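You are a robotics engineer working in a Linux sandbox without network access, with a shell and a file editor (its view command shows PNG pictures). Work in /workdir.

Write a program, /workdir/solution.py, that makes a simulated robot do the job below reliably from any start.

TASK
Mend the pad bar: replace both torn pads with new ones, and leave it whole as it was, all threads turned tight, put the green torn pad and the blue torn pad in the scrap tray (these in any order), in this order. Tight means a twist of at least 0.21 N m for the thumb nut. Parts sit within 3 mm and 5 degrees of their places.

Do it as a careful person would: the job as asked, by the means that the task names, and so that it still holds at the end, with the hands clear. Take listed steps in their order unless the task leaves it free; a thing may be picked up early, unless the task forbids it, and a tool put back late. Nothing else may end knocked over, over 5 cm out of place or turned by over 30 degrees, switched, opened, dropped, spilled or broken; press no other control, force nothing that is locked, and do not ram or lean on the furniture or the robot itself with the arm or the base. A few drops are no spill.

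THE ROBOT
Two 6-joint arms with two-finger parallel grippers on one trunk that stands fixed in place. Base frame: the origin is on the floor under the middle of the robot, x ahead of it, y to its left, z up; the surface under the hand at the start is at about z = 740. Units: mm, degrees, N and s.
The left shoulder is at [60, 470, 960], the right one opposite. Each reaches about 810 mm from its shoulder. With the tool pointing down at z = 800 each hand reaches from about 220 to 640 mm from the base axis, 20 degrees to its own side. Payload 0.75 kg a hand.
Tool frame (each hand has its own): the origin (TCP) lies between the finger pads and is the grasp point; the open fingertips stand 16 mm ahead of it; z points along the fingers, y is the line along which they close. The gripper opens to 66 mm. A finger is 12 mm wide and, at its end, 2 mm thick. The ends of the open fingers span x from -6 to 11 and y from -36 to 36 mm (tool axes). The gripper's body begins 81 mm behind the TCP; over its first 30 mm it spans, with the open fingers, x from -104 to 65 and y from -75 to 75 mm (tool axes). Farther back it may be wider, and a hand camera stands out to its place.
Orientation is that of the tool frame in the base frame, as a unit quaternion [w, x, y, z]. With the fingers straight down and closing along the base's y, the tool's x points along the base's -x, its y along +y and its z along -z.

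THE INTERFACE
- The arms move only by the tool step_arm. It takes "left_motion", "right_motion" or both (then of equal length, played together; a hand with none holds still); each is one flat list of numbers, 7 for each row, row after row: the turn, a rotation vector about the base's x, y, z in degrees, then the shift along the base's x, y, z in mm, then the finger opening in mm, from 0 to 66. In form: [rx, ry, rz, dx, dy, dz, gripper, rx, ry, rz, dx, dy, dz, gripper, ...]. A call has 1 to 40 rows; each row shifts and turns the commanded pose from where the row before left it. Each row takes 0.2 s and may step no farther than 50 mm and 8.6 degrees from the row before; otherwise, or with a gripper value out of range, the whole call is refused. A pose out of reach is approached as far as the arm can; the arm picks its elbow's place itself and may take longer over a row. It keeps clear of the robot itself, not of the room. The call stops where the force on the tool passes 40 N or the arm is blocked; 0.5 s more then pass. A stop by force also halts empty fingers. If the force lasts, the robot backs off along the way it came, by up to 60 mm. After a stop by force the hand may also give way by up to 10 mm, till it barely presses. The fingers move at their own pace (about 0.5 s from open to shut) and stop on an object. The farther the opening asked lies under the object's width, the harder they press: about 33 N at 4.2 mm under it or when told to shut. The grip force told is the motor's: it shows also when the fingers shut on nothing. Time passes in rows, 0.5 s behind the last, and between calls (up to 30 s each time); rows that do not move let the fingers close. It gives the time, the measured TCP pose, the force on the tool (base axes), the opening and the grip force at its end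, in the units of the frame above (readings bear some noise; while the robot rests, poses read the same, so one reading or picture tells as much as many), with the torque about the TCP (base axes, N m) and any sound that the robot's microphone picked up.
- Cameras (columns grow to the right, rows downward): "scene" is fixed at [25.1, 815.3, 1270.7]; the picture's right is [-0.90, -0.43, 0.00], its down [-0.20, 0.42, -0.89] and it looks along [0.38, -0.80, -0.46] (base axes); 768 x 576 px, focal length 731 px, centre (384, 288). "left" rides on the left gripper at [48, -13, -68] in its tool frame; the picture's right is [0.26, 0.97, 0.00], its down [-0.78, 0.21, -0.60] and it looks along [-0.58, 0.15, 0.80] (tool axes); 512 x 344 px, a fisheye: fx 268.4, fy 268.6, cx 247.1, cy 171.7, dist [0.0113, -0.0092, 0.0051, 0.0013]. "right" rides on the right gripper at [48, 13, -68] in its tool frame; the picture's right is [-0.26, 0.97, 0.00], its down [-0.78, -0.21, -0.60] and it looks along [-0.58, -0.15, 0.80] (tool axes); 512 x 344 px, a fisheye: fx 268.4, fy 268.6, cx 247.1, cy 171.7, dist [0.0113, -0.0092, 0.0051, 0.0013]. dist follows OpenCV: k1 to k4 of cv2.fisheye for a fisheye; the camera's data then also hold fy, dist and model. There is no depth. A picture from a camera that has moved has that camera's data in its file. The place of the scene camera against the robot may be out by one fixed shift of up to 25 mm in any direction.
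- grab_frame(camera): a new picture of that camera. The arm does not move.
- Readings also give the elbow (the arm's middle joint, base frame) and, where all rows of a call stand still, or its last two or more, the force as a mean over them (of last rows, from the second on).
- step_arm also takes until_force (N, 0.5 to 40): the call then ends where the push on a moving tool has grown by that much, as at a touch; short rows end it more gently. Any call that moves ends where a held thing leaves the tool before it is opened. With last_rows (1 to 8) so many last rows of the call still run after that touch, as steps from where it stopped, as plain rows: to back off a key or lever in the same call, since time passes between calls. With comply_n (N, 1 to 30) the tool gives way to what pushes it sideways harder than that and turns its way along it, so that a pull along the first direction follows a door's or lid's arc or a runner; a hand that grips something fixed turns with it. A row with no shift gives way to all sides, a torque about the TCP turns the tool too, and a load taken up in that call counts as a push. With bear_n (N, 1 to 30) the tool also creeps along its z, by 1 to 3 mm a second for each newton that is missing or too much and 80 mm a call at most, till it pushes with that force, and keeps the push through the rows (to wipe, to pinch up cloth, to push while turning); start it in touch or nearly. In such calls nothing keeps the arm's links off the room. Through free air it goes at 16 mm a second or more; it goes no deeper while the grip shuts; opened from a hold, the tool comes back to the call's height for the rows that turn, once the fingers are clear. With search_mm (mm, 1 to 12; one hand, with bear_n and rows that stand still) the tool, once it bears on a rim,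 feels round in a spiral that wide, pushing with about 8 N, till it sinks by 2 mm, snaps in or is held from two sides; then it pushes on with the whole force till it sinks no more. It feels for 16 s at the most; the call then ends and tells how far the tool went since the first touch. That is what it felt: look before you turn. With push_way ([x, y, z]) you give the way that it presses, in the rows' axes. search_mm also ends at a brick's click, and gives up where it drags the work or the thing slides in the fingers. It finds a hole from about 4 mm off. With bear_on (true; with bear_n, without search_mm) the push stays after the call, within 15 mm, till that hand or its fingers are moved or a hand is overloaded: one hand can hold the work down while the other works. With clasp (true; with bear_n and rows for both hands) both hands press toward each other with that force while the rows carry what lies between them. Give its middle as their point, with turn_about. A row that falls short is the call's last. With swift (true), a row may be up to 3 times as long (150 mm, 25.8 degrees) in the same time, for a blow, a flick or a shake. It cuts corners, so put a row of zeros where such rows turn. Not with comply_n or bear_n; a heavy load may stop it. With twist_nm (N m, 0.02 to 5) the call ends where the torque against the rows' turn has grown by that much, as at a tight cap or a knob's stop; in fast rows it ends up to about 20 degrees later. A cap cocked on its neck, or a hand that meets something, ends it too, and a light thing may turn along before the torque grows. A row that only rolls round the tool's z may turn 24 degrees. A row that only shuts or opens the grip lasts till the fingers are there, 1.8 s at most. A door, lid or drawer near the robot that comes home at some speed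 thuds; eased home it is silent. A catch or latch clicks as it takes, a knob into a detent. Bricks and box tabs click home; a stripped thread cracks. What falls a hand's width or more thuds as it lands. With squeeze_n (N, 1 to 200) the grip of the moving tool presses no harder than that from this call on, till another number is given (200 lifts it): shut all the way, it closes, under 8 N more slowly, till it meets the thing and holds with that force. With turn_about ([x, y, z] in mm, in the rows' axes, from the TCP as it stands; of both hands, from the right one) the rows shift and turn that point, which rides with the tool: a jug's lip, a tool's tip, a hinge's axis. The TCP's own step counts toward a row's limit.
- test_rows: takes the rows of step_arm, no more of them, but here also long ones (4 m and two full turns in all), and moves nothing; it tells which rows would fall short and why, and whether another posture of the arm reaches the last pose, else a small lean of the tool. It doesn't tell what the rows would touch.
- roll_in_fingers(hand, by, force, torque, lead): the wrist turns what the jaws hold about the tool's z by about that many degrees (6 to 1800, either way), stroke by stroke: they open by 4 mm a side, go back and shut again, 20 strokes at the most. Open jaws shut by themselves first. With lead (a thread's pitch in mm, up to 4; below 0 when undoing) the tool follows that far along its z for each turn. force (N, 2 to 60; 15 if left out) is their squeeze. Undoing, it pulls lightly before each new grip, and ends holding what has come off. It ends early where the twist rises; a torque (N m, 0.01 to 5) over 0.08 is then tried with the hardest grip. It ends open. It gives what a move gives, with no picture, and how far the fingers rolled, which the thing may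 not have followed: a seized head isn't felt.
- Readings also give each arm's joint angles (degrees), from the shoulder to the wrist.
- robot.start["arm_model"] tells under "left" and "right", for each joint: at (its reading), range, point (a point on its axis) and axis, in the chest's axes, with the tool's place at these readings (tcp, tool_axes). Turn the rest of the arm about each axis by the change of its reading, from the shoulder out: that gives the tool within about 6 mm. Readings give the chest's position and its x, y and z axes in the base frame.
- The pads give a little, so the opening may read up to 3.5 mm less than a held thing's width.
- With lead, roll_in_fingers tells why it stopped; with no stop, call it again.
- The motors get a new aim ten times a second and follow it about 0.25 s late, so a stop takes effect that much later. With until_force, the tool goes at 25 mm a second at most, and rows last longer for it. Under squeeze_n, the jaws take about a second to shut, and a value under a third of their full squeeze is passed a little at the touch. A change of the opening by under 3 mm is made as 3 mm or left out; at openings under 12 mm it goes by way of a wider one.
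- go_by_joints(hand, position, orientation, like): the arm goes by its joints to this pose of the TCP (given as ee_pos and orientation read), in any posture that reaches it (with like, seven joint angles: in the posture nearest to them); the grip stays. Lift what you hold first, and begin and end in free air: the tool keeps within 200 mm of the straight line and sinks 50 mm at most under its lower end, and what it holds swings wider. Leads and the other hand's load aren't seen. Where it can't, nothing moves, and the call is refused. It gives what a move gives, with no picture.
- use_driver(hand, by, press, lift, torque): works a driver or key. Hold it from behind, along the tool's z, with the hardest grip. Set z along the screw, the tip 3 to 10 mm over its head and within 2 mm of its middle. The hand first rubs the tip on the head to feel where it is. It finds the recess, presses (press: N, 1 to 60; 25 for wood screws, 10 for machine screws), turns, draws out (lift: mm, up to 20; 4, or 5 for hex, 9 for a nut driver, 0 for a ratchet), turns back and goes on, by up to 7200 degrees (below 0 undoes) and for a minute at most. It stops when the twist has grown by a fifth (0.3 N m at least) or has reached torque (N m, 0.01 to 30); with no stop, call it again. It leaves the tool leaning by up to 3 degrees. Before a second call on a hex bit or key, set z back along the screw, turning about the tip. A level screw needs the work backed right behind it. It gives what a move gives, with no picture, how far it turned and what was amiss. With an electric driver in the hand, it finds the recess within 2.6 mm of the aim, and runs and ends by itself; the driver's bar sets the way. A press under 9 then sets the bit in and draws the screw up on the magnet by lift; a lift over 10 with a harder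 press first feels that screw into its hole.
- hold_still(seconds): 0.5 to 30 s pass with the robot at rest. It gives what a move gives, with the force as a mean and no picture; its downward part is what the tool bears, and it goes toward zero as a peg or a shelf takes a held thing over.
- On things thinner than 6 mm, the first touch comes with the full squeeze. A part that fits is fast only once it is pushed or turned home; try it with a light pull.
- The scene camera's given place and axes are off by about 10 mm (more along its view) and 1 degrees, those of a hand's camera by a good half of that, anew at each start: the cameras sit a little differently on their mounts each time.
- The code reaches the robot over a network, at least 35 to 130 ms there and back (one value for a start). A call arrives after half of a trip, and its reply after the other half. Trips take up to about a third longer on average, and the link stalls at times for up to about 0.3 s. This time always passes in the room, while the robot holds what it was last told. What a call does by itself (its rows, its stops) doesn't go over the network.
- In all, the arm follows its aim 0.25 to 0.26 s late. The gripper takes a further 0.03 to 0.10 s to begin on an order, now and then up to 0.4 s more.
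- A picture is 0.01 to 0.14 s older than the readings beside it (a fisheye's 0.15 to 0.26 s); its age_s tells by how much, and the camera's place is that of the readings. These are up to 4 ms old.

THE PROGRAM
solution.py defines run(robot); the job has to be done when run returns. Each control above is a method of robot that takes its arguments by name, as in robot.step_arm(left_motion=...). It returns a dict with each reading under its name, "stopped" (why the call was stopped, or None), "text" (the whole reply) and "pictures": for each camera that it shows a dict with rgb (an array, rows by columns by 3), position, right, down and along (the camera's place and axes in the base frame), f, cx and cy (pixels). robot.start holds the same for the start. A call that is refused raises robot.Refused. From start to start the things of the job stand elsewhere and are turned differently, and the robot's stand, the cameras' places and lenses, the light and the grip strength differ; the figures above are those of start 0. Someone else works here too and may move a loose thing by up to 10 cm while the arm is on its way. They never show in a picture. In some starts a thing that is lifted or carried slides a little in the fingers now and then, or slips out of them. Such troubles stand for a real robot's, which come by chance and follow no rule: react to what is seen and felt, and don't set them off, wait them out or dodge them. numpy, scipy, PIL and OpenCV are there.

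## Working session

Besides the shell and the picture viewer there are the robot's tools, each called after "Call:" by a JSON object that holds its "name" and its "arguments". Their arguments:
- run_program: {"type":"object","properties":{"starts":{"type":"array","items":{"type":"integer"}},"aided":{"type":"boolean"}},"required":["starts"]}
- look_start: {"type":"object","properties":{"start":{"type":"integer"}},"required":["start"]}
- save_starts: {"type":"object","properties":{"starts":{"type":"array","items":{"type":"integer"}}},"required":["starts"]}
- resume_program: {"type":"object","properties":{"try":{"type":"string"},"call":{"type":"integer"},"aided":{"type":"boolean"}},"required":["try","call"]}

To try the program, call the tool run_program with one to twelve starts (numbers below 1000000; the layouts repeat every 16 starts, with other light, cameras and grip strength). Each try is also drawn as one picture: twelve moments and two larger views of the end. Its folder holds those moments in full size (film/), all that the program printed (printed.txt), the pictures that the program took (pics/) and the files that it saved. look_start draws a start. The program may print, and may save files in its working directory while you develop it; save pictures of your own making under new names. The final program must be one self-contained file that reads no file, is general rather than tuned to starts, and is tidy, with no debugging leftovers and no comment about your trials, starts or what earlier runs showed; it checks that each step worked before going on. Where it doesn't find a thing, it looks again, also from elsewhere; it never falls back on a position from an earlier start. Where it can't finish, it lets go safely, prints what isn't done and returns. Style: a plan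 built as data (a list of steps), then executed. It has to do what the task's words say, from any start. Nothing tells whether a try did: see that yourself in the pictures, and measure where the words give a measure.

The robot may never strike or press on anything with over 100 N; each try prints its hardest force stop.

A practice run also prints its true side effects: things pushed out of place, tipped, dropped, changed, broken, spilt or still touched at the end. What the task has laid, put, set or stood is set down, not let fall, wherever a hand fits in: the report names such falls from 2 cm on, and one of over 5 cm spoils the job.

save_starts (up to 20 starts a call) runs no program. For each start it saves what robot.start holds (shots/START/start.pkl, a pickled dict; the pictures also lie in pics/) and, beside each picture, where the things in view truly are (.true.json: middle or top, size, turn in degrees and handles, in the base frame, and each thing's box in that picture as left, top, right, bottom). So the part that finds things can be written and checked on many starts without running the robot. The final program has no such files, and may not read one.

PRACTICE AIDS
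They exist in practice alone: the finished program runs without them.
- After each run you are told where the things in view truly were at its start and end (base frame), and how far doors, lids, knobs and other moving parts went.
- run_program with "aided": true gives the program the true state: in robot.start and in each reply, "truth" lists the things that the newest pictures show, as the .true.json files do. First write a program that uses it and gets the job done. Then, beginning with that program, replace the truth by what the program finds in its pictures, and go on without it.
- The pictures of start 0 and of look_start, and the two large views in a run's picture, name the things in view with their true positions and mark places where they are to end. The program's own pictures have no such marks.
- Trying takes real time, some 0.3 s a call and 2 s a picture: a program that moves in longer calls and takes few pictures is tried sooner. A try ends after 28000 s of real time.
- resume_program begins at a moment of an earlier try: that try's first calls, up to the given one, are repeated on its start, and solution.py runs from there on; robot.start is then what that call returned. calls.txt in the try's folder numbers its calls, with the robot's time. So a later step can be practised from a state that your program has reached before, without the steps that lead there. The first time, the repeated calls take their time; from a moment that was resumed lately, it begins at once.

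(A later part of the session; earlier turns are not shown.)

```bash
cd /workdir; wc -l dev/p*.py dev/devlib.py dev/devrun.py; cat dev/p1_core.py
```

```text
     6 dev/p0_doc.py
   429 dev/p1_core.py
   336 dev/p2_arm.py
   159 dev/p3_model.py
   395 dev/p4_bench.py
   529 dev/p5_job.py
    12 dev/p6_run.py
    41 dev/pl0.py
    32 dev/pl1.py
    34 dev/devlib.py
    60 dev/devrun.py
  2033 total
from contextlib import suppress
from dataclasses import dataclass
from functools import partial
from itertools import islice, product

import cv2
import numpy as np
from numpy.linalg import inv, norm
from scipy.spatial import ConvexHull
from scipy.spatial.transform import Rotation

# ---------------------------------------------------------------- rigid motions (mm, degrees)

X, Y, Z = np.eye(3)
DOWN = np.diag([-1.0, 1.0, -1.0])


class Trouble(Exception):
    """A step did not work."""


class Stopped(Trouble):
    """An arm has met something, or has lost its load."""


def rot(vector):
    return cv2.Rodrigues(np.radians(np.asarray(vector, float)))[0]


def rotvec(R):
    return Rotation.from_matrix(R).as_rotvec(degrees=True)


def pose(R=np.eye(3), p=(0, 0, 0)):
    T = np.eye(4)
    T[:3, :3], T[:3, 3] = R, p
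    return T


def shift(x=0.0, y=0.0, z=0.0):
    return pose(p=(x, y, z))


def apply(T, points):
    return np.asarray(points, float) @ T[:3, :3].T + T[:3, 3]


def yawed(angle):
    return pose(rot(Z * angle))


def twist(x, pivot):
    """The motion that turns by x[3:] about pivot and then shifts by x[:3]."""
    R = rot(x[3:])
    return pose(R, pivot + np.asarray(x[:3]) - R @ pivot)


def gap(A, B):
    """Shift and turn that lead from pose A to pose B."""
    return np.r_[B[:3, 3] - A[:3, 3], rotvec(B[:3, :3] @ A[:3, :3].T)]


def heading(v):
    return np.degrees(np.arctan2(v[..., 1], v[..., 0]))


def wrap(angle, period=360.0):
    return (angle + period / 2) % period - period / 2


def level(T, z):
    """T set upright at height z."""
    return shift(*T[:2, 3], z) @ yawed(heading(T[:3, 0]))


def tilt(T):
    return np.degrees(np.arccos(np.clip(T[2, 2], -1, 1)))


# ---------------------------------------------------------------- pictures

# Middle and spread of log red/green, log blue/green and log brightness (spread down, up), balanced on the table mat.
COLOURS = {
    "table": ((-.17, -.13, 0.0), (.045, .04, .4, .3)),
    "green": ((-.37, -1.05, -.25), (.11, .32, .8, .6)),
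    "red": ((.65, -.11, -.25), (.22, .09, .8, .6)),
    "blue": ((-.25, .40, -.25), (.10, .14, .8, .6)),
    "white": ((.025, -.07, .25), (.05, .05, .45, .4)),
    "wood": ((.17, -.32, -.15), (.065, .10, .8, .55)),
    "yellow": ((.16, -1.0, .05), (.085, .36, .7, .45)),
    "black": ((.01, .01, -1.05), (.07, .07, .7, .45)),
    "metal": ((.02, -.04, .1), (.05, .05, .6, .6)),
    "chrome": ((.01, -.05, -.4), (.06, .06, 1.1, 1.1)),
}
COLOUR = {name: i for i, name in enumerate([*COLOURS, "any"])}
MAT_RGB = np.float32([118, 142, 123])


class View:
    """A picture with its camera's pose and, for each pixel, how well it suits each colour."""

    def __init__(self, picture, T=None):
        self.rgb = picture["rgb"]
        self.h, self.w = self.rgb.shape[:2]
        axes = np.array([picture["right"], picture["down"], picture["along"]]).T
        self.T = pose(axes, picture["position"]) if T is None else T
        self.dist = picture.get("dist")
        self.f = np.array([picture["f"], picture.get("fy", picture["f"])])
        self.c = np.array([picture["cx"], picture["cy"]])
        smooth = cv2.GaussianBlur(self.rgb.astype(np.float32), (0, 0), 0.7)
        a, b, _ = self.tints(smooth)
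        mat = (abs(a + b + .33) < .18) & (abs(a - b + .05) < .35) & (smooth[..., 1] > 50)
        self.img = smooth * MAT_RGB / (np.median(smooth[mat], 0) if mat.sum() > 500 else MAT_RGB)
        a, b, light = self.tints(self.img)
        vivid = np.minimum(1.145 / (1 + 20 / np.maximum(self.img.mean(2), 1)), 1)  # colours fade in the shade
        like = np.dstack([np.exp(-.5 * (((a - m[0] * vivid) / s[0]) ** 2 + ((b - m[1] * vivid) / s[1]) ** 2
                                        + ((light - m[2]) / np.where(light < m[2], s[2], s[3])) ** 2))
                          for m, s in COLOURS.values()])
        like /= like + .25 * like.max(2, keepdims=True) + .003
        self.like = np.dstack([like, np.full_like(a, .8)]).astype(np.float16)
        self.clear = np.ones((self.h // 4, self.w // 4), bool)

    @staticmethod
    def tints(img):
        log = np.log(img + 10)
        return log[..., 0] - log[..., 1], log[..., 2] - log[..., 1], np.log((img.mean(2) + 10) / 138)

    def bend(self, angle):
        return np.polyval([*self.dist[::-1], 1], angle * angle)

    def pixel(self, points):
        p = (points - self.T[:3, 3]) @ self.T[:3, :3]
        if self.dist is None:
            return self.c + self.f * p[..., :2] / np.maximum(p[..., 2:], 1e-3)
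        r = np.hypot(p[..., 0], p[..., 1]) + 1e-9
        angle = np.minimum(np.arctan2(r, p[..., 2]), 1.6)
        return self.c + self.f * p[..., :2] * (angle * self.bend(angle) / r)[..., None]

    def ray(self, pixels):
        m = (np.asarray(pixels, float) - self.c) / self.f
        r = norm(m, axis=-1) + 1e-9
        angle = np.arctan(r)
        if self.dist is not None:
            for _ in range(5):
                angle = r / self.bend(angle)
        d = np.concatenate([m * (np.sin(angle) / r)[..., None], np.cos(angle)[..., None]], -1)
        return d @ self.T[:3, :3].T

    def at_height(self, pixels, z):
        d = self.ray(pixels)
        return self.T[:3, 3] + d * ((z - self.T[2, 3]) / np.minimum(d[..., 2], -1e-3))[..., None]

    def inside(self, u, margin=4):
        lit = norm((u - self.c) / self.f, axis=-1) < 1.08
        return lit & (u > margin).all(-1) & (u[..., 0] < self.w - 1 - margin) & (u[..., 1] < self.h - 1 - margin)

    def lattice(self):
        """Every fourth pixel of every fourth row."""
        return np.indices(self.clear.shape).reshape(2, -1).T[:, ::-1] * 4 + 1.5

    def coarse(self, chart, u):
        x, y = np.moveaxis((u / 4).astype(int), -1, 0)
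        return chart.reshape(self.clear.shape)[y.clip(0, self.h // 4 - 1), x.clip(0, self.w // 4 - 1)]

    def mask(self, bodies):
        """Marks the part of the picture that these bodies hide."""
        hidden = cast(self, bodies, self.lattice())[0].reshape(self.clear.shape) >= 0
        self.clear = cv2.dilate(hidden.astype(np.uint8), np.ones((3, 3))) == 0

    def shows(self, u):
        return self.inside(u) & self.coarse(self.clear, u)

    def suits(self, u, colour):
        x, y = np.moveaxis(np.rint(u).astype(int), -1, 0)
        return self.like[y.clip(0, self.h - 1), x.clip(0, self.w - 1), colour].astype(np.float32)


class Solid:
    """A convex body of one colour, with upright bores (y, radius). Only a traced outline is sought in pictures."""

    def __init__(self, points, colour=None, traced=True, bores=()):
        self.points, self.tint, self.bores = np.asarray(points, float), colour, bores
        self.colour = COLOUR.get(colour, -1)
        self.traced = traced and colour is not None
        hull = ConvexHull(self.points)
        self.planes, face = np.unique(hull.equations.round(6), axis=0, return_inverse=True)
        face = face.ravel()
        edges = np.array([(tri[k - 2], tri[k - 1], face[i], face[j])
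                          for i, (tri, near) in enumerate(zip(hull.simplices, hull.neighbors))
                          for k, j in enumerate(near) if i < j and face[i] != face[j]])
        self.ends, self.faces = self.points[edges[:, :2]], edges[:, 2:]
        self.middle = self.points.mean(0)
        self.radius = norm(self.points - self.middle, axis=1).max()

    def scaled(self, by):
        return Solid(self.points * by, self.tint, self.traced, self.bores)

    def hit(self, eye, rays):
        depth = np.full(len(rays), np.inf)
        m = self.middle - eye
        near = np.flatnonzero(m @ m - (rays @ m) ** 2 < self.radius ** 2)
        if len(near):
            slope = rays[near] @ self.planes[:, :3].T
            t = -(self.planes[:, :3] @ eye + self.planes[:, 3]) / np.where(slope == 0, 1e-12, slope)
            enter, leave = np.where(slope < 0, t, 0).max(1), np.where(slope >= 0, t, np.inf).min(1)
            met = (enter < leave) & (leave > 0)
            for y, radius in self.bores:
                off = [norm((eye + rays[near] * end[:, None] - Y * y)[:, :2], axis=1) for end in (enter, leave)]
                met &= np.maximum(*off) > radius
            depth[near] = np.where(met, enter, np.inf)
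        return depth

    def distance(self, points):
        return np.max([(points @ self.planes[:, :3].T + self.planes[:, 3]).max(1)]
                      + [radius - norm(points[:, :2] - (0, y), axis=1) for y, radius in self.bores], 0)

    def outline(self, eye, step):
        """Points on the outline, step radians apart, with their outward normals."""
        front = self.planes[:, :3] @ eye + self.planes[:, 3] > 0
        ends = self.ends[front[self.faces[:, 0]] != front[self.faces[:, 1]]]
        outward = ends.mean(1) - self.middle
        for (y, radius), z in product(self.bores, (self.points[:, 2].min(), self.points[:, 2].max())):
            rim = ring(radius, z, 36, (0, y))
            ends = np.vstack([ends, np.stack([rim, np.roll(rim, 1, 0)], 1)])
            outward = np.vstack([outward, (0, y, z) - rim])
        along, sight = ends[:, 1] - ends[:, 0], ends.mean(1) - eye
        normal = np.cross(sight, along)
        length = norm(normal, axis=1) / (sight ** 2).sum(1)
        normal *= (np.sign((normal * outward).sum(1)) / (norm(normal, axis=1) + 1e-12))[:, None]
        run = np.r_[0, np.cumsum(length)]
        at = np.arange(step / 2, run[-1], step)
        i = np.searchsorted(run, at) - 1
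        return ends[i, 0] + along[i] * ((at - run[i]) / length[i])[:, None], normal[i]


def grid(xs, ys, zs):
    return np.array(list(product(xs, ys, zs)), float)


def ring(radius, z, count, at=(0, 0)):
    a = np.arange(count) * 2 * np.pi / count
    return np.c_[at[0] + radius * np.cos(a), at[1] + radius * np.sin(a), np.full(count, z)]


def box(xs, ys, zs, colour=None, **options):
    return Solid(grid(xs, ys, zs), colour, **options)


def lathe(profile, colour=None, at=(0, 0), sides=24, **options):
    return Solid(np.vstack([ring(radius, z, sides, at) for radius, z in profile]), colour, **options)


def placed(solids, T):
    return [(solid, T) for solid in solids]


def cast(view, bodies, pixels):
    """Index of the body that each pixel shows (-1 for none) and its distance."""
    rays = view.ray(pixels)
    best, who = np.full(len(rays), np.inf), np.full(len(rays), -1)
    for i, (solid, T) in enumerate(bodies):
        depth = solid.hit((view.T[:3, 3] - T[:3, 3]) @ T[:3, :3], rays @ T[:3, :3])
        nearer = depth < best
        best[nearer], who[nearer] = depth[nearer], i
    return who, best


def clearance(points, bodies, limit=40.0):
    """How near the points come to the bodies (at most limit)."""
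    for solid, T in bodies:
        near = norm(points - apply(T, solid.middle), axis=1) < solid.radius + max(limit, 0)
        if near.any():
            limit = min(limit, solid.distance((points[near] - T[:3, 3]) @ T[:3, :3]).min())
    return limit


def visible_edges(view, bodies, others, step=4.0):
    """Outline points that should show, their normals in the picture and the colours inside and outside."""
    points, normals, owner = [], [], []
    for i, (solid, T) in enumerate(bodies):
        if solid.traced:
            p, n = solid.outline((view.T[:3, 3] - T[:3, 3]) @ T[:3, :3], step / view.f[0])
            points.append(apply(T, p))
            normals.append(n @ T[:3, :3].T)
            owner += [i] * len(p)
    points, normals, owner = np.vstack(points), np.vstack(normals), np.array(owner, int)
    u = view.pixel(points)
    shown = view.inside(u)
    points, normals, owner, u = points[shown], normals[shown], owner[shown], u[shown]
    tangent = view.pixel(points + 1e-3 * np.cross(normals, points - view.T[:3, 3])) - u
    n = tangent[:, ::-1] * (1, -1) / (norm(tangent, axis=1, keepdims=True) + 1e-12)
    n *= np.sign(((view.pixel(points + .1 * normals) - u) * n).sum(1))[:, None]
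    everything = bodies + others
    colours = np.array([solid.colour for solid, _ in everything] + [COLOUR["table"]])
    on, behind, beyond = cast(view, everything, np.vstack([u - .3 * n, u - 2 * n, u + 2 * n]))[0].reshape(3, -1)
    inner, outer = colours[owner], colours[beyond]
    keep = (on == owner) & (colours[behind] == inner) & (outer != inner) & (outer >= 0)
    return points[keep], n[keep], inner[keep], outer[keep]


def seek_edges(view, u, n, inner, outer, span):
    """Offsets along the normals to the best step from the inner to the outer colour, and which were found."""
    s = np.arange(-span - 3, span + 3.01, .5)
    line = u[:, None] + n[:, None] * s[:, None]
    across = (n[:, ::-1] * (-1, 1))[:, None]
    profile = sum(cv2.remap(view.img, (line + k * across).astype(np.float32), None, cv2.INTER_LINEAR,
                            borderMode=cv2.BORDER_REPLICATE) for k in (-1, 0, 1)) / 3
    slope = norm(profile[:, 2:] - profile[:, :-2], axis=2)[:, 4:-4]
    slope *= np.sqrt(np.maximum(90 / (profile.mean((1, 2)) + 5), 1))[:, None]
    a, b = view.suits(line, inner[:, None]), view.suits(line, outer[:, None])
    match = a[:, 2:-10] * np.maximum(b[:, 10:-2], .35 * (1 - a[:, 10:-2]))
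    middle = slope[:, 1:-1]
    peak = (middle >= slope[:, :-2]) & (middle > slope[:, 2:]) & (middle > 4)
    score = peak * match * np.sqrt(np.minimum(middle, 25)) * np.exp(-.5 * (s[6:-6] / span) ** 2)
    i, j = np.arange(len(u)), score.argmax(1)
    before, top, after = slope[i, j], slope[i, j + 1], slope[i, j + 2]
    offset = s[6:-6][j] + .25 * (after - before) / np.maximum(2 * top - before - after, 1e-6)
    return offset, peak[i, j] & (match[i, j] > .12)


class Fit:
    """Moves a model, against a prior, until its edges lie on those in one or more pictures.

    edges(D) gives (view, points, normals, inner, outer) for each picture, for the model moved by D.
    The prior is six standard deviations, or a covariance, of shift and turn about pivot.
    """

    def __init__(self, edges, pivot, prior, spans):
        prior = np.asarray(prior, float)
        weight = inv(prior if prior.ndim == 2 else np.diag(prior ** 2))
        pivot = np.array(pivot, float)
        self.x, self.D, self.info = np.zeros(6), np.eye(4), np.zeros((6, 6))
        self.found, self.share = 0, 0.0
        for span in spans:
            matches, total = [], 0
            for view, points, n, inner, outer in edges(self.D):
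                total += len(points)
                if len(points):
                    u = view.pixel(points)
                    offset, ok = seek_edges(view, u, n, inner, outer, span)
                    matches.append((view, apply(inv(self.D), points[ok]), n[ok], ((u * n).sum(1) + offset)[ok]))
            if sum(len(m[1]) for m in matches) < 6:
                return

            def misses(x):
                D = twist(x, pivot)
                return np.concatenate([(v.pixel(apply(D, p)) * n).sum(1) - goal for v, p, n, goal in matches])

            for scale in np.geomspace(span, max(span / 6, .6), 6):
                r = misses(self.x)
                J = np.column_stack([(misses(self.x + e) - r) * 100 for e in np.eye(6) * .01])
                Jw = J.T / (1 + (r / scale) ** 2) ** 2 / max(scale, 1) ** 2
                self.info = Jw @ J
                self.x = self.x - np.linalg.solve(self.info + weight, Jw @ r + weight @ self.x)
            self.D = twist(self.x, pivot)
        self.found = int((abs(misses(self.x)) < 1.2).sum())
        self.share = self.found / total


def fit_bodies(views, bodies, others, pivot, prior, spans=(10, 5, 3)):
    def edges(D):
        moved = [(solid, D @ T) for solid, T in bodies]
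        return [(view, *visible_edges(view, moved, others + view.fingers())) for view in views]

    return Fit(edges, pivot, prior, spans)


def layer(views, cells, z, colour):
    """For each picture, how well the cells at height z suit a colour, and whether it shows them."""
    points = np.dstack([cells, np.full(cells.shape[:2], z)])
    pixels = [view.pixel(points) for view in views]
    return (np.array([view.suits(u, COLOUR[colour]) for view, u in zip(views, pixels)]),
            np.array([view.shows(u) for view, u in zip(views, pixels)]))


def plane(low, high, step):
    return np.dstack(np.meshgrid(*(np.arange(a, b, step) for a, b in zip(low, high)), indexing="ij")).astype(float)


def search(views, marks, low, high, z, yaws, step, allowed=None):
    """The level pose between low and high at which groups of coloured marks suit the pictures best, and its score."""
    edge = int(max(norm(points[:, :2], axis=1).max() for _, points in marks) / step) + 2
    cells = plane(np.subtract(low, edge * step), np.add(high, edge * step), step)
    inner = cells[edge:-edge, edge:-edge]
    layers = {}
    for colour, points in marks:
        for height in set(points[:, 2]):
            like, shown = layer(views, cells, z + height, colour)
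            layers[colour, height] = ((like * shown).sum(0) + .02) / (shown.sum(0) + .1)
    usable = 1 if allowed is None else allowed(inner)
    best = (None, -1)
    for yaw in yaws:
        score = usable
        for colour, points in marks:
            steps = np.rint(apply(yawed(yaw), points)[:, :2] / step).astype(int) + edge
            score = score * sum(layers[colour, height][i:i + inner.shape[0], j:j + inner.shape[1]]
                                for (i, j), height in zip(steps, points[:, 2])) / len(points)
        score = cv2.GaussianBlur(score, (3, 3), 0) ** (1 / len(marks))
        if score.max() > best[1]:
            best = shift(*inner[np.unravel_index(score.argmax(), score.shape)], z) @ yawed(yaw), score.max()
    return best


def votes(view, cells, colours, bodies, bare):
    """For each of a thing's colours and each point in space, how far a picture speaks for it or against it.

    What suits the known bodies says nothing, nor does what lies beyond the table. bare tells where that reaches.
    """
    pixels, u = view.lattice(), view.pixel(cells)
    who, depth = cast(view, bodies, pixels)
    known = np.array([solid.colour for solid, _ in bodies] + [COLOUR["table"]])[who]
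    known[(who < 0) & (bare(view.at_height(pixels, TABLE_Z)[:, :2]) == 0)] = COLOUR["any"]
    like = np.array([view.suits(u, colour) for colour in colours])
    like = np.minimum(like, np.maximum(1.1 - view.suits(u, view.coarse(known, u)), .4))
    vote = np.maximum(like, np.minimum(like.max(0), .4)) - .4
    return (view.shows(u) & (norm(cells - view.T[:3, 3], axis=1) < view.coarse(depth, u) + 3)) * np.minimum(vote, 3 * vote)


def climb(score, poses, turns, rng):
    """The poses after each has been nudged toward a better score, the best first. A nudge of 1 mm goes with these turns."""
    best = score(poses)
    for size in np.geomspace(12, .5, 150):
        steps = rng.normal(0, size, (len(poses), 6)) * (rng.random((len(poses), 6)) < .5)
        tried = poses.copy()
        tried[:, :3, :3] = poses[:, :3, :3] @ Rotation.from_rotvec(steps[:, 3:] * turns).as_matrix()
        tried[:, :3, 3] += steps[:, :3]
        scores = score(tried)
        poses[scores > best], best = tried[scores > best], np.maximum(scores, best)
    return poses[np.argsort(-best)]
```

```bash
cd /workdir; cat dev/p2_arm.py dev/p3_model.py
```

```text
# ---------------------------------------------------------------- the arms

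JOINTS = [0, 1, 3, 4, 5, 6]
# How many degrees each joint trails its command. A joint's lever is the mm by which a degree of it lifts the hand.
STICK = np.array([.27, .16, .5, .2, .14, .25])  # by friction
RUB = np.array([0, .07, 0, 0, 0, 0])            # by friction, for each mm of lever
SAG = np.array([0, .16, .07, 0, .04, 0])        # by the arm's weight, for each mm of lever
UNSURE = np.array([1, 1.5, 2.5, 1, 2, 1])       # at most, by what is learnt on the way
GIVE = .04                                      # by each newton of load, for each mm of lever

# Variances of an arm's errors: six joint zeros, the fingers' frame on the wrist (6), droop with reach (2), the stand (3).
DOUBT = np.diag(np.array([3, 1.5, 1.8, 3, 3, 2.5, .8, .6, 1.2, .3, .3, .5, .15, .2, 20, 20, 2]) ** 2)

REACH = (225.0, 601.0)  # of the wrist from the shoulder
HAND = 199.7            # from the wrist to the TCP
STAND = (186.0, 858.0)  # how far forward and up the robot's stand keeps the hands away
OPEN = 66.0
# Three straight edges of the finger on the +y side, measured from its inner face.
FINGER_EDGES = np.array([[(-1.04, -.08, 16), (8.77, -.08, 16)], [(-23.2, 6.11, -45), (-1.04, -.08, 16)],
                         [(8.77, 1.92, 16), (16.98, 19.88, -25)]])
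FINGER_HULLS = [
    [(9.2, -.3, 16.5), (-1.6, -.3, 16.5), (9.2, 2.5, 16.5), (-1.6, 2.5, 16.5), (-34, 8, -75), (18.5, 23, -30),
     (12, 8, -75), (-20, 40, -75)],
    grid((0, 25), (13, 45), (-75, -31))]
FINGERS = {side: [Solid(np.array(h) * (1, side, 1)) for h in FINGER_HULLS] for side in (1, -1)}
FINGER_POINTS = np.vstack([np.linspace(a, b, 12) for a, b in (
    ((8.8, 0, 16), (14, 6, -45)), ((-1, 0, 16), (-23, 6, -45)), ((4, 2, 16), (0, 28, -45)),
    ((8.8, 2, 16), (21, 28, -45)), ((-1, 2, 16), (-23, 28, -45)))] + [grid((10, 23), (30, 45), [-33])])
BODY_POINTS = np.vstack([grid((-35, -5, 25), np.linspace(-72, 72, 7), [-81]), grid((38, 50, 62), (-25, 0, 25), [-60]),
                         grid(np.linspace(-104, 65, 9), np.linspace(-75, 75, 7), [-110]),
                         grid((-135, 70), (-75, 0, 75), (-120, -150))])


def hand_points(T, opening):
    fingers = [(FINGER_POINTS + Y * opening / 2) * (1, side, 1) for side in (1, -1)]
    return apply(T, np.vstack(fingers + [BODY_POINTS]))


class Shot(View):
    """A picture from a hand's camera, whose pose follows what is learnt about the arm afterwards."""

    def __init__(self, arm):
        super().__init__(arm.robot.grab_frame(camera=arm.side)["pictures"][arm.side])
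        self.arm, self.q, self.width = arm, arm.q, arm.width
        self.update()

    def update(self, D=np.eye(4)):
        self.hand = D @ self.arm.true_pose(self.q)
        self.T = self.hand @ self.arm.mount
        return self

    def fingers(self):
        return [b for side in (1, -1) for b in placed(FINGERS[side], self.hand @ shift(y=side * self.width / 2))]

    def held(self):
        return self.arm.load.bodies(self.hand @ self.arm.hold, self.arm.hold) if self.arm.load else []


class Arm:
    """One arm: its kinematics, what the camera has taught about its errors, and moves that allow for friction.

    Poses passed in and out are true poses of the fingers, not those that the motors read.
    """

    def __init__(self, robot, side):
        self.robot, self.side = robot, side
        start = robot.start
        model, chest = start["arm_model"][side], np.round(start["chest position"])
        self.q0 = np.array(model["at"])[JOINTS]
        self.limits = np.array(model["range"])[JOINTS]
        self.points = np.array(model["point"])[JOINTS] + chest
        self.axes = np.array(model["axis"])[JOINTS]
        self.axes /= norm(self.axes, axis=1, keepdims=True)
        self.home = pose(Rotation.from_matrix(np.array(model["tool_axes"]).T).as_matrix(), model["tcp"] + chest)
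        self.outward = np.sign(self.points[1, 1])
        self.errors, self.doubt = np.zeros(17), DOUBT
        self.read(start)
        self.q_seen = self.q
        self.mount = inv(self.forward(self.q)) @ View(start["pictures"][side]).T
        self.command = pose(DOWN, self.forward(self.q)[:3, 3] + (1, 0, 8))
        self.lag = np.zeros(6)  # the part of each joint's trail that is learnt on the way
        self.opening = OPEN
        self.rested = True
        self.load = None                # the thing in the fingers
        self.hold = self.caught = None  # its pose in them: as last seen, and as it was gripped or has slid to

    # ---- kinematics

    def forward(self, q, jacobian=False):
        T, axes, points = np.eye(4), [], []
        for axis, point, turn in zip(self.axes, self.points, q - self.q0):
            axes.append(T[:3, :3] @ axis)
            points.append(apply(T, point))
            R = rot(axis * turn)
            T = T @ pose(R, point - R @ point)
        T = T @ self.home
        if not jacobian:
            return T
        return T, np.vstack([np.radians(np.cross(axes, T[:3, 3] - points)).T, np.transpose(axes)])

    def true_pose(self, q, errors=None):
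        e = self.errors if errors is None else errors
        reach = norm(self.forward(q)[:2, 3] - self.points[1, :2]) / 100 - 4.5
        q = q + e[:6] + np.r_[0, e[12:14] * reach, 0, 0, 0]
        return shift(*e[14:]) @ self.forward(q) @ pose(rot(e[9:12]), e[6:9])

    def solve(self, T, q, model=None):
        """Joint readings near q that put the fingers at T, or None."""
        scale = np.array([1, 1, 1, 3, 3, 3])
        for _ in range(30):
            miss = gap((model or self.true_pose)(q), T) * scale
            if abs(miss).max() < .01:
                return q
            J = self.forward(q + (0 if model else self.errors[:6]), True)[1] * scale[:, None]
            step = np.linalg.solve(J.T @ J + 1e-3 * np.eye(6), J.T @ miss)
            q = q + step * min(1, 20 / abs(step).max())
        return None

    @property
    def shoulder(self):
        return self.points[1] + self.errors[14:]

    def span(self, T):
        """From the shoulder to the wrist."""
        return T[:3, 3] - HAND * T[:3, 2] - self.shoulder

    def reaches(self, T):
        span = self.span(T)
        return norm(span[:2]) > REACH[0] and norm(span) < REACH[1]

    def posture(self, T):
        """Joint readings for T that keep away from the limits, or None."""
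        if not self.reaches(T):
            return None
        swing = -self.outward * heading(self.span(T))
        q = self.solve(T, np.array([swing, 25, 75, 0, 75, swing + self.outward * (heading(T[:3, 1]) - 90)]))
        if q is None:
            return None
        q[5] = wrap(q[5])
        free = (q > self.limits[:, 0] + 4).all() and (q < self.limits[:, 1] - 4).all()
        points = hand_points(self.forward(q), OPEN)
        barred = ((points[:, 0] < STAND[0]) & (points[:, 2] < STAND[1])).any()
        return q if free and q[4] > 18 and not barred else None

    def within_reach(self, T):
        """T, moved level toward the shoulder or away from it as far as needed."""
        span = self.span(T)
        far = norm(span[:2])
        fit = np.clip(far, REACH[0] + 1, np.sqrt((REACH[1] - 1) ** 2 - span[2] ** 2))
        return shift(*span[:2] * (fit / far - 1)) @ T

    @property
    def T(self):
        return self.true_pose(self.q)

    @property
    def p(self):
        return self.T[:3, 3]

    def extent(self, T):
        """Points on the hand and its load, with the hand at T."""
        points = hand_points(T, self.width)
        return np.vstack([points, apply(T @ self.hold, self.load.kind.cloud)]) if self.load else points

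    def bottom(self):
        """The height of the load's lowest point."""
        return apply(self.T @ self.hold, self.load.kind.points)[:, 2].min()

    def read(self, reply):
        q = np.array(reply[self.side + "_joint angles"])[JOINTS]
        T, J = self.forward(q, True)
        J, miss = J[:3] / .04, (reply[self.side + "_ee_pos"] - T[:3, 3]) / .04
        self.q = q + np.linalg.solve(J.T @ J + np.eye(6) / .03 ** 2, J.T @ miss)
        self.width = reply[self.side + "_width"]
        self.force = np.array(reply[self.side + "_force"])
        self.torque = np.dot(reply[self.side + "_moment"], -T[:3, 2])

    # ---- camera and calibration

    def look(self):
        if not self.rested:
            self.rest()
        view = Shot(self)
        view.mask(view.fingers() + view.held())
        return view

    def calibrate_camera(self):
        """Finds how the camera sits against the fingers, from their edges at several openings."""
        shots = []
        for opening in (20, 42, OPEN):
            self.grip(opening)
            view = self.look()
            view.T = self.mount
            shots.append((view, self.width))
        t = np.linspace(.12, .9, 12)[:, None]

        def edges(D):
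            for (view, width), side in product(shots, (1, -1)):
                for a, b in (FINGER_EDGES + Y * width / 2) * (1, side, 1):
                    points = apply(D, a + (b - a) * t)
                    along = side * (view.pixel(points + 1e-3 * (b - a)) - view.pixel(points))
                    n = along[:, ::-1] * (1, -1) / norm(along, axis=1, keepdims=True)
                    yield view, points, n, np.full(len(t), COLOUR["black"]), np.full(len(t), COLOUR["table"])

        fit = Fit(edges, self.mount[:3, 3], [6, 6, 6, .5, .5, .5], (40, 30, 20, 10, 5, 3, 3))
        self.note("camera", fit.share, fit.x)
        if fit.share > .7:
            self.mount = inv(fit.D) @ self.mount
        return fit.share > .7

    def realign(self, D):
        """Takes it that all that was reckoned so far truly lies moved by the level motion D."""
        self.errors[14:16] += (apply(D, self.shoulder) - self.shoulder)[:2]
        self.errors[0] -= self.outward * heading(D[:3, 0])

    def localise(self, view, landmarks, others, spans=(10, 5, 3), guess=np.eye(4)):
        """Refines the arm's errors from a picture of landmarks, starting with the hand moved by guess; gives whether it could."""
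        travel = min(abs(view.q - self.q_seen).max(), 60) / 60
        self.doubt = self.doubt + np.diag(np.r_[[.04, .04, .06, .08, .08, .08], [.15] * 3, [0] * 8] ** 2) * travel
        self.q_seen, T = view.q, view.update().hand
        H = np.column_stack([gap(T, self.true_pose(view.q, self.errors + e)) * 100 for e in np.eye(17) * .01])
        spread = H @ self.doubt @ H.T
        loose = 2 * spread + np.diag(np.array([1.5, 1.5, 1.5, .6, .6, .6]) ** 2)
        fit = fit_bodies([view.update(guess)], landmarks, others, view.hand[:3, 3], loose, spans)
        view.update()
        self.note("    localise", self.side, fit.found, fit.share, fit.x)
        if fit.found < 40 or fit.share < .45:
            return False
        noise = inv(fit.info * .3 + inv(loose) * .01) + np.diag(np.array([.15, .15, .2, .08, .08, .08]) ** 2)
        seen = gap(T, guess @ T) - np.linalg.solve(fit.info + inv(loose) * .01, (fit.info + inv(loose)) @ fit.x)
        gain = self.doubt @ H.T @ inv(spread + noise)
        self.errors = self.errors + gain @ seen
        self.doubt = self.doubt - gain @ H @ self.doubt
        view.update()
        return True

    # ---- motion

    def aim(self, q, way=0, press=0.0):
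        """The command that takes the joints to q, each moving its way, and presses down there with so many newtons."""
        lever = self.forward(q, True)[1][2]
        borne = (self.load.kind.weight if self.load else 0) - press
        return self.forward(q + self.lag + lever * (SAG + GIVE * borne) + way * (STICK + RUB * abs(lever)))

    def send(self, commands, opening=None):
        """Plays commanded poses, a row or more each."""
        self.opening, self.rested = self.opening if opening is None else opening, False
        rows, last = [], self.command
        for T in commands:
            step = gap(last, T)
            spin = norm(np.cross(step[3:], last[:3, 2])) + norm(step[:3]) < 1e-3
            n = int(max(norm(step[:3]) / 45, norm(step[3:]) / (23.9 if spin else 8.4))) + 1
            rows += [[*step[3:] / n, *step[:3] / n, self.opening]] * n
            last = T
        for i in range(0, len(rows), 40):
            try:
                reply = self.robot.step_arm(**{self.side + "_motion": np.ravel(rows[i:i + 40]).tolist()})
            except self.robot.Refused as refusal:
                self.command = self.forward(self.q)
                raise Trouble(f"the {self.side} arm refused: {refusal}") from None
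            self.read(reply)
            if reply["stopped"]:
                self.command = self.forward(self.q)
                raise Stopped(f"the {self.side} arm stopped: {reply['stopped'].split(': ', 1)[-1].split(';')[0]}")
        self.command = last

    def rest(self):
        """Sets the command where no joint is urged either way, so that the arm neither creeps nor presses."""
        self.send([self.aim(self.q)])
        self.rested = True

    def settle(self):
        """Rests in free air by an absolute command: rows are relative, and their sum strays from what is reckoned."""
        self.lag = self.lag * .6
        T = self.aim(self.q)
        try:
            self.read(self.robot.go_by_joints(
                hand=self.side, position=T[:3, 3].tolist(), like=np.insert(self.q, 2, 0).tolist(),
                orientation=np.roll(Rotation.from_matrix(T[:3, :3]).as_quat(), 1).tolist()))
        except self.robot.Refused as refusal:
            self.note("REFUSED", refusal)
            return
        self.command, self.rested = T, True

    def grip(self, opening):
        self.send([self.aim(self.q)] + [self.aim(self.q)] * 2, opening)

    def follow(self, postures, free=True, press=0.0):
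        """Goes through the postures, one to a row. In free air it learns from where it comes to rest."""
        commands, last, way, run = [], self.q.copy(), np.zeros(6), np.zeros(6)
        for q in postures:
            step = (q - last) * (abs(q - last) > .06)
            run = run * (step * way >= 0) + abs(step)
            way, last = np.where(step == 0, way, np.sign(step)), last + step
            commands.append(self.aim(q, way, press))
        self.send(commands)
        if free:
            self.lag = np.clip(self.lag + .35 * np.clip(q - self.q, -1, 1) * (run > .3), -UNSURE, UNSURE)

    def postures(self, poses):
        path = [self.q]
        for T in poses:
            q = self.solve(T, path[-1])
            if q is None or (q < self.limits[:, 0]).any() or (q > self.limits[:, 1]).any():
                raise Trouble(f"the {self.side} arm cannot reach {T[:3, 3].round()}")
            path.append(q)
        return path[1:]

    def line(self, T, pace):
        start = self.T
        step = gap(start, T)
        n = int(max(norm(step[:3]) / pace, norm(step[3:]) / 7.5)) + 1
        return self.postures([twist(step * k / n, start[:3, 3]) @ start for k in range(1, n + 1)])

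    def move(self, T, pace=15.0, **options):
        """Goes straight to T, pace mm to a row."""
        self.follow(self.line(T, pace), **options)

    def approach(self, T, within=1.0, tries=3, pace=8.0):
        """Comes down on T with a run-up for every joint, which is the only way they stop where they should."""
        for _ in range(tries):
            miss = gap(self.T, T)
            if norm(miss[:3] * (1, 1, .5)) < within and norm(miss[3:]) < .7 * within:
                return
            path = self.line(shift(z=6) @ T, pace)
            goal = self.solve(T, path[-1])
            run = goal - path[-1]
            run = np.where(run < -.01, -1, 1) * np.maximum(abs(run), .4)
            self.follow(path[:-1] + [goal - run * k for k in (1, 1, .75, .5, .25, 0)])

    def roll(self, by):
        """Turns the last joint alone; above 0 is anticlockwise from above."""
        n = int(abs(by) / 23) + 1
        self.send([self.command @ yawed(-by * k / n) for k in range(1, n + 1)])


# ---------------------------------------------------------------- the things (origins under their middles)

TABLE_Z = 740.0
BASE_TOP, PLATE_SEAT, SPACER_SEAT, NUT_SEAT, STUD_TOP = 20.0, 32.0, 40.0, 64.0, 76.0
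THREAD, FREE, TURNS = 7.5, 2130.0, 2350.0  # from tight to free: a nut's rise, its least and its usual turn
STUD_Y = {"left": 142.0, "right": -142.0}
SLOT_Y = {"green": 96.0, "red": 32.0, "white": -32.0, "blue": -96.0}
DOME = [(18.8, 12), (18.6, 19.1), (17.6, 25.2), (15.8, 31.2), (13.55, 36.3), (10.65, 40.3), (7.85, 43.7), (4.75, 45.7), (.1, 46.4)]
BOTH = (-1, 1)


@dataclass(eq=False)
class Kind:
    solids: list
    marks: list                   # groups of (colour, points) by which it is found
    period: float = 360           # the range of turns that can be told apart, or in which it stands
    berth: float = 8              # the room that hands keep from it
    pinch: tuple = (3.5, 12, 0)   # x and z of the point between the fingers that takes it, and its height on it
    grips: tuple = ()             # the hand's turns against it
    opening: float = OPEN
    width: tuple = (0, 0)         # what the opening may read when it is held
    entry: float = 0              # how far above its seat in the bar it first meets a rim
    play: float = 0               # how far off it may be there and still go in
    slack: float = 0              # how far above its seat it may seem to be when it is in
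    weight: float = 0
    squash: float = 0             # the share by which it gets narrower between the fingers
    toppled: list = None          # its solids as they show when it has toppled, if they differ
    flips: bool = False           # it is the same upside down

    def __post_init__(self):
        self.points = np.vstack([solid.points for solid in self.solids])
        self.radius = norm(self.points[:, :2], axis=1).max()
        low, high = self.points.min(0), self.points.max(0)
        self.height, self.grain = high[2], np.clip(self.radius / 12, 1.5, 6)
        self.squeezed = [[solid.scaled(1 - self.squash * axis) for solid in self.solids] for axis in (X, Y)]
        self.cloud = grid(*(np.linspace(a, b, int((b - a) / 15) + 2) for a, b in zip(low, high)))

    def skin(self, rng):
        """About a hundred points just under its surface, by colour."""
        points, skin = rng.uniform(self.cloud[0], self.cloud[-1], (3000, 3)), {}
        for solid in self.toppled or self.solids:
            colour = COLOUR["black"] if solid.tint == "any" else solid.colour
            skin[colour] = skin.get(colour, False) | (abs(solid.distance(points) + 2) < 1)
        return {colour: points[under][:120 // len(skin)] for colour, under in skin.items() if under.sum() > 20}

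    def grasp(self, yaw, lean):
        """The hand's pose against the thing."""
        x, z, height = self.pinch
        return shift(z=height) @ yawed(yaw) @ pose(rot(Y * lean) @ DOWN) @ shift(-x, 0, -z)

    def nearest(self, T, like):
        """Of the poses in which it looks as at T, the one that is most upright and turned most like another."""
        if self.flips:
            T = max(T, T @ pose(DOWN, Z * self.height), key=lambda flip: flip[2, 2] + .1 * flip[:3, 2] @ like[:3, 2])
        R = T[:3, :3].T @ like[:3, :3]
        turn = np.degrees(np.arctan2(R[1, 0] - R[0, 1], R[0, 0] + R[1, 1]))
        return T @ yawed(turn - wrap(turn, self.period) if self.period else turn)

    def yaws(self, step):
        return np.arange(-self.period / 2, self.period / 2 or 1, step)


def around(x, y, z):
    return np.vstack([grid((-x, x), (-.7 * y, 0, .7 * y), [z]), grid((-.7 * x, 0, .7 * x), (-y, y), [z])])


def pad(colour, torn=False):
    solids = [box((-23.9, 23.9), (-23.9, 23.9), (0, 12), "wood"), lathe(DOME, colour)]
    if torn:
        solids = [solids[0], lathe(DOME[:4], colour), lathe(DOME[3:], "any", traced=False)]
    marks = [(colour, ring(15, 16, 8)), ("black" if torn else colour, ring(4, 41, 6)),
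             ("wood", grid((-20, 20), (-20, 20), [12])), ("table", around(31, 31, 6))]
    return Kind(solids, marks, 90, pinch=(3.5, 12, 7.5), grips=(0, 90, 180, 270), width=(41, 50), entry=4, play=.7,
                slack=1.1, weight=.4, squash=.032)


BASE = Kind(
    [box((-46.85, 33.05), (-160.8, 160.8), (19.9, 20), "metal"),
     box((-46.85, 33.05), (-160.8, 160.8), (0, 19.8), "table", traced=False)]
    + [box((-44.3, -33.2), (y - 20.1, y + 20.1), (20.1, 20.2), colour, traced=colour != "white") for colour, y in SLOT_Y.items()]
    + [box((-11.4, 11.4), (s * 160.8, s * 181), (3.1, 3.2), "metal") for s in BOTH]
    + [box((-27.5, 27.5), (y + s * 24.7, y + s * 27.5), (20, 23), "metal", traced=False)
       for y in SLOT_Y.values() for s in BOTH]
    + [lathe([(4, 20), (4, 75), (3, 76)], at=(0, y), sides=12) for y in STUD_Y.values()],
    [("red", np.vstack([ring(9, 80, 4, (0, y)) for y in STUD_Y.values()] + [ring(8, 50, 4, (0, SLOT_Y["red"]))])),
     ("white", ring(8, 50, 4, (0, SLOT_Y["white"]))), ("black", grid((-19, 19), (-125, -64, 0, 64, 125), [40])),
     ("table", grid((-68, 52), (-140, -70, 0, 70, 140), [20]))],
    berth=1.5)
PLATE = Kind(
    [box((-26.9, 26.9), (-158, 158), (0, 8), "black", bores=[(y, 19.9) for y in SLOT_Y.values()])],
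    [("black", grid((-17, 0, 17), (-150, -128, -64, 0, 64, 128, 150), [8])),
     ("table", grid((-8, 8), SLOT_Y.values(), [4])), ("table", around(38, 168, 4))],
    180, 3, (3.5, 12, 5), (90, 270), OPEN, (50, 57), STUD_TOP - PLATE_SEAT, 1.2, 2, .9, flips=True)
SPACER = Kind(
    [lathe([(9, 23.9), (9, 24)], "chrome"), lathe([(5, 24.1), (5, 24.2)], "any"), lathe([(9, 0), (9, 23.8)], "table", traced=False)],
    [("chrome", ring(7, 24, 10)), ("table", ring(13, 24, 10))],
    0, 4, (3.5, 12, 10), tuple(range(0, 360, 30)), 36, (13, 20), STUD_TOP - SPACER_SEAT, 2, 5, .3,
    toppled=[lathe([(8.4, .3), (8.4, 23.7)], "chrome")], flips=True)
KNOB = [lathe([(13.8, 8), (13.8, 18.7)], "red"), lathe([(4.15, 19.6), (4.15, 19.7)], "black")] + [
    lathe([(5, 8), (5, 18.7)], "red", 11 * rot(Z * a)[:2, 0], 12) for a in range(30, 390, 60)]
NUT = Kind(
    KNOB + [lathe([(7, 0), (7, 8)])],
    [("red", ring(9, 17, 8)), ("red", apply(yawed(30), ring(14.3, 19, 6))), ("table", ring(23, 14, 10))],
    60, 4, (.7, 5.8, 13.8), tuple(range(30, 390, 60)), 44, (24, 33), STUD_TOP - NUT_SEAT - THREAD, 1.3, 2, .1,
    toppled=KNOB + [lathe([(7.5, 0), (7.5, 8)], "wood")])
TRAY = Kind(
    [box((-82, 82), (-57, 57), (0, 1), "yellow", traced=False)]
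    + [box((s * 82, s * 85), (-50, 50), (0, 30), "yellow") for s in BOTH]
    + [box((-75, 75), (s * 57, s * 60), (0, 30), "yellow") for s in BOTH]
    + [Solid([(s * x, t * y, z) for x, y in ((75, 60), (72, 57), (82, 47), (85, 50), (82, 57)) for z in (0, 30)],
             "yellow", False) for s in BOTH for t in BOTH],
    [("yellow", around(78, 53, 30)), ("table", around(96, 71, 26))],
    180, 4)
TRAY_FLOOR = 4.0
LEAFLET = Kind(
    [Solid([(x, y, z) for x, z in ((-96, 0), (57, 265), (96, 0)) for y in (-210, 210)], "white")],
    [("white", np.vstack([grid([-96 + z * 153 / 265], np.linspace(-200, 200, 11), [z]) for z in (8, 70, 140)])),
     ("table", grid([-106], np.linspace(-200, 200, 9), [0])), ("table", grid((-90, -70), (-222, 222), [0]))],
    period=100, berth=15)


# Where a thing can be. In the bar it is at its seat or right over it; of a lost one, only its last pose is known.
IN_BAR, ON_TABLE, IN_TRAY, ASTRAY, LOST = "in the bar", "on the table", "in the tray", "astray", "lost"


class Thing:
    def __init__(self, name, kind, seat=None):
        self.name, self.kind, self.seat = name, kind, seat
        self.T, self.place = None, LOST
        self.firm = False  # it sits at its seat and its pose is sure, so it serves as a landmark
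        self.undone = 0.0  # the degrees by which a nut on its stud is short of tight

    def put(self, T, place):
        self.T, self.place, self.firm = T, place, False

    @property
    def middle(self):
        return apply(self.T, Z * self.kind.height / 2)

    def bodies(self, T=None, hold=None):
        T = self.T if T is None else T
        solids = self.kind.solids if hold is None else self.kind.squeezed[int(abs(hold[1, 1]) > .7)]
        return placed(self.kind.toppled if self.kind.toppled and tilt(T) > 45 else solids, T)


def all_things():
    things = [Thing("bar", BASE, shift()), Thing("plate", PLATE, shift(z=PLATE_SEAT)),
              Thing("tray", TRAY), Thing("leaflet", LEAFLET)]
    for side, y in STUD_Y.items():
        things += [Thing(f"{side} spacer", SPACER, shift(0, y, SPACER_SEAT)), Thing(f"{side} nut", NUT, shift(0, y, NUT_SEAT))]
    for colour, y in SLOT_Y.items():
        seat = shift(0, y, BASE_TOP)
        if colour in ("green", "blue"):
            things += [Thing(f"torn {colour} pad", pad(colour, True), seat), Thing(f"new {colour} pad", pad(colour), seat)]
        else:
            things.append(Thing(f"{colour} pad", pad(colour), seat))
    return {thing.name: thing for thing in things}
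```

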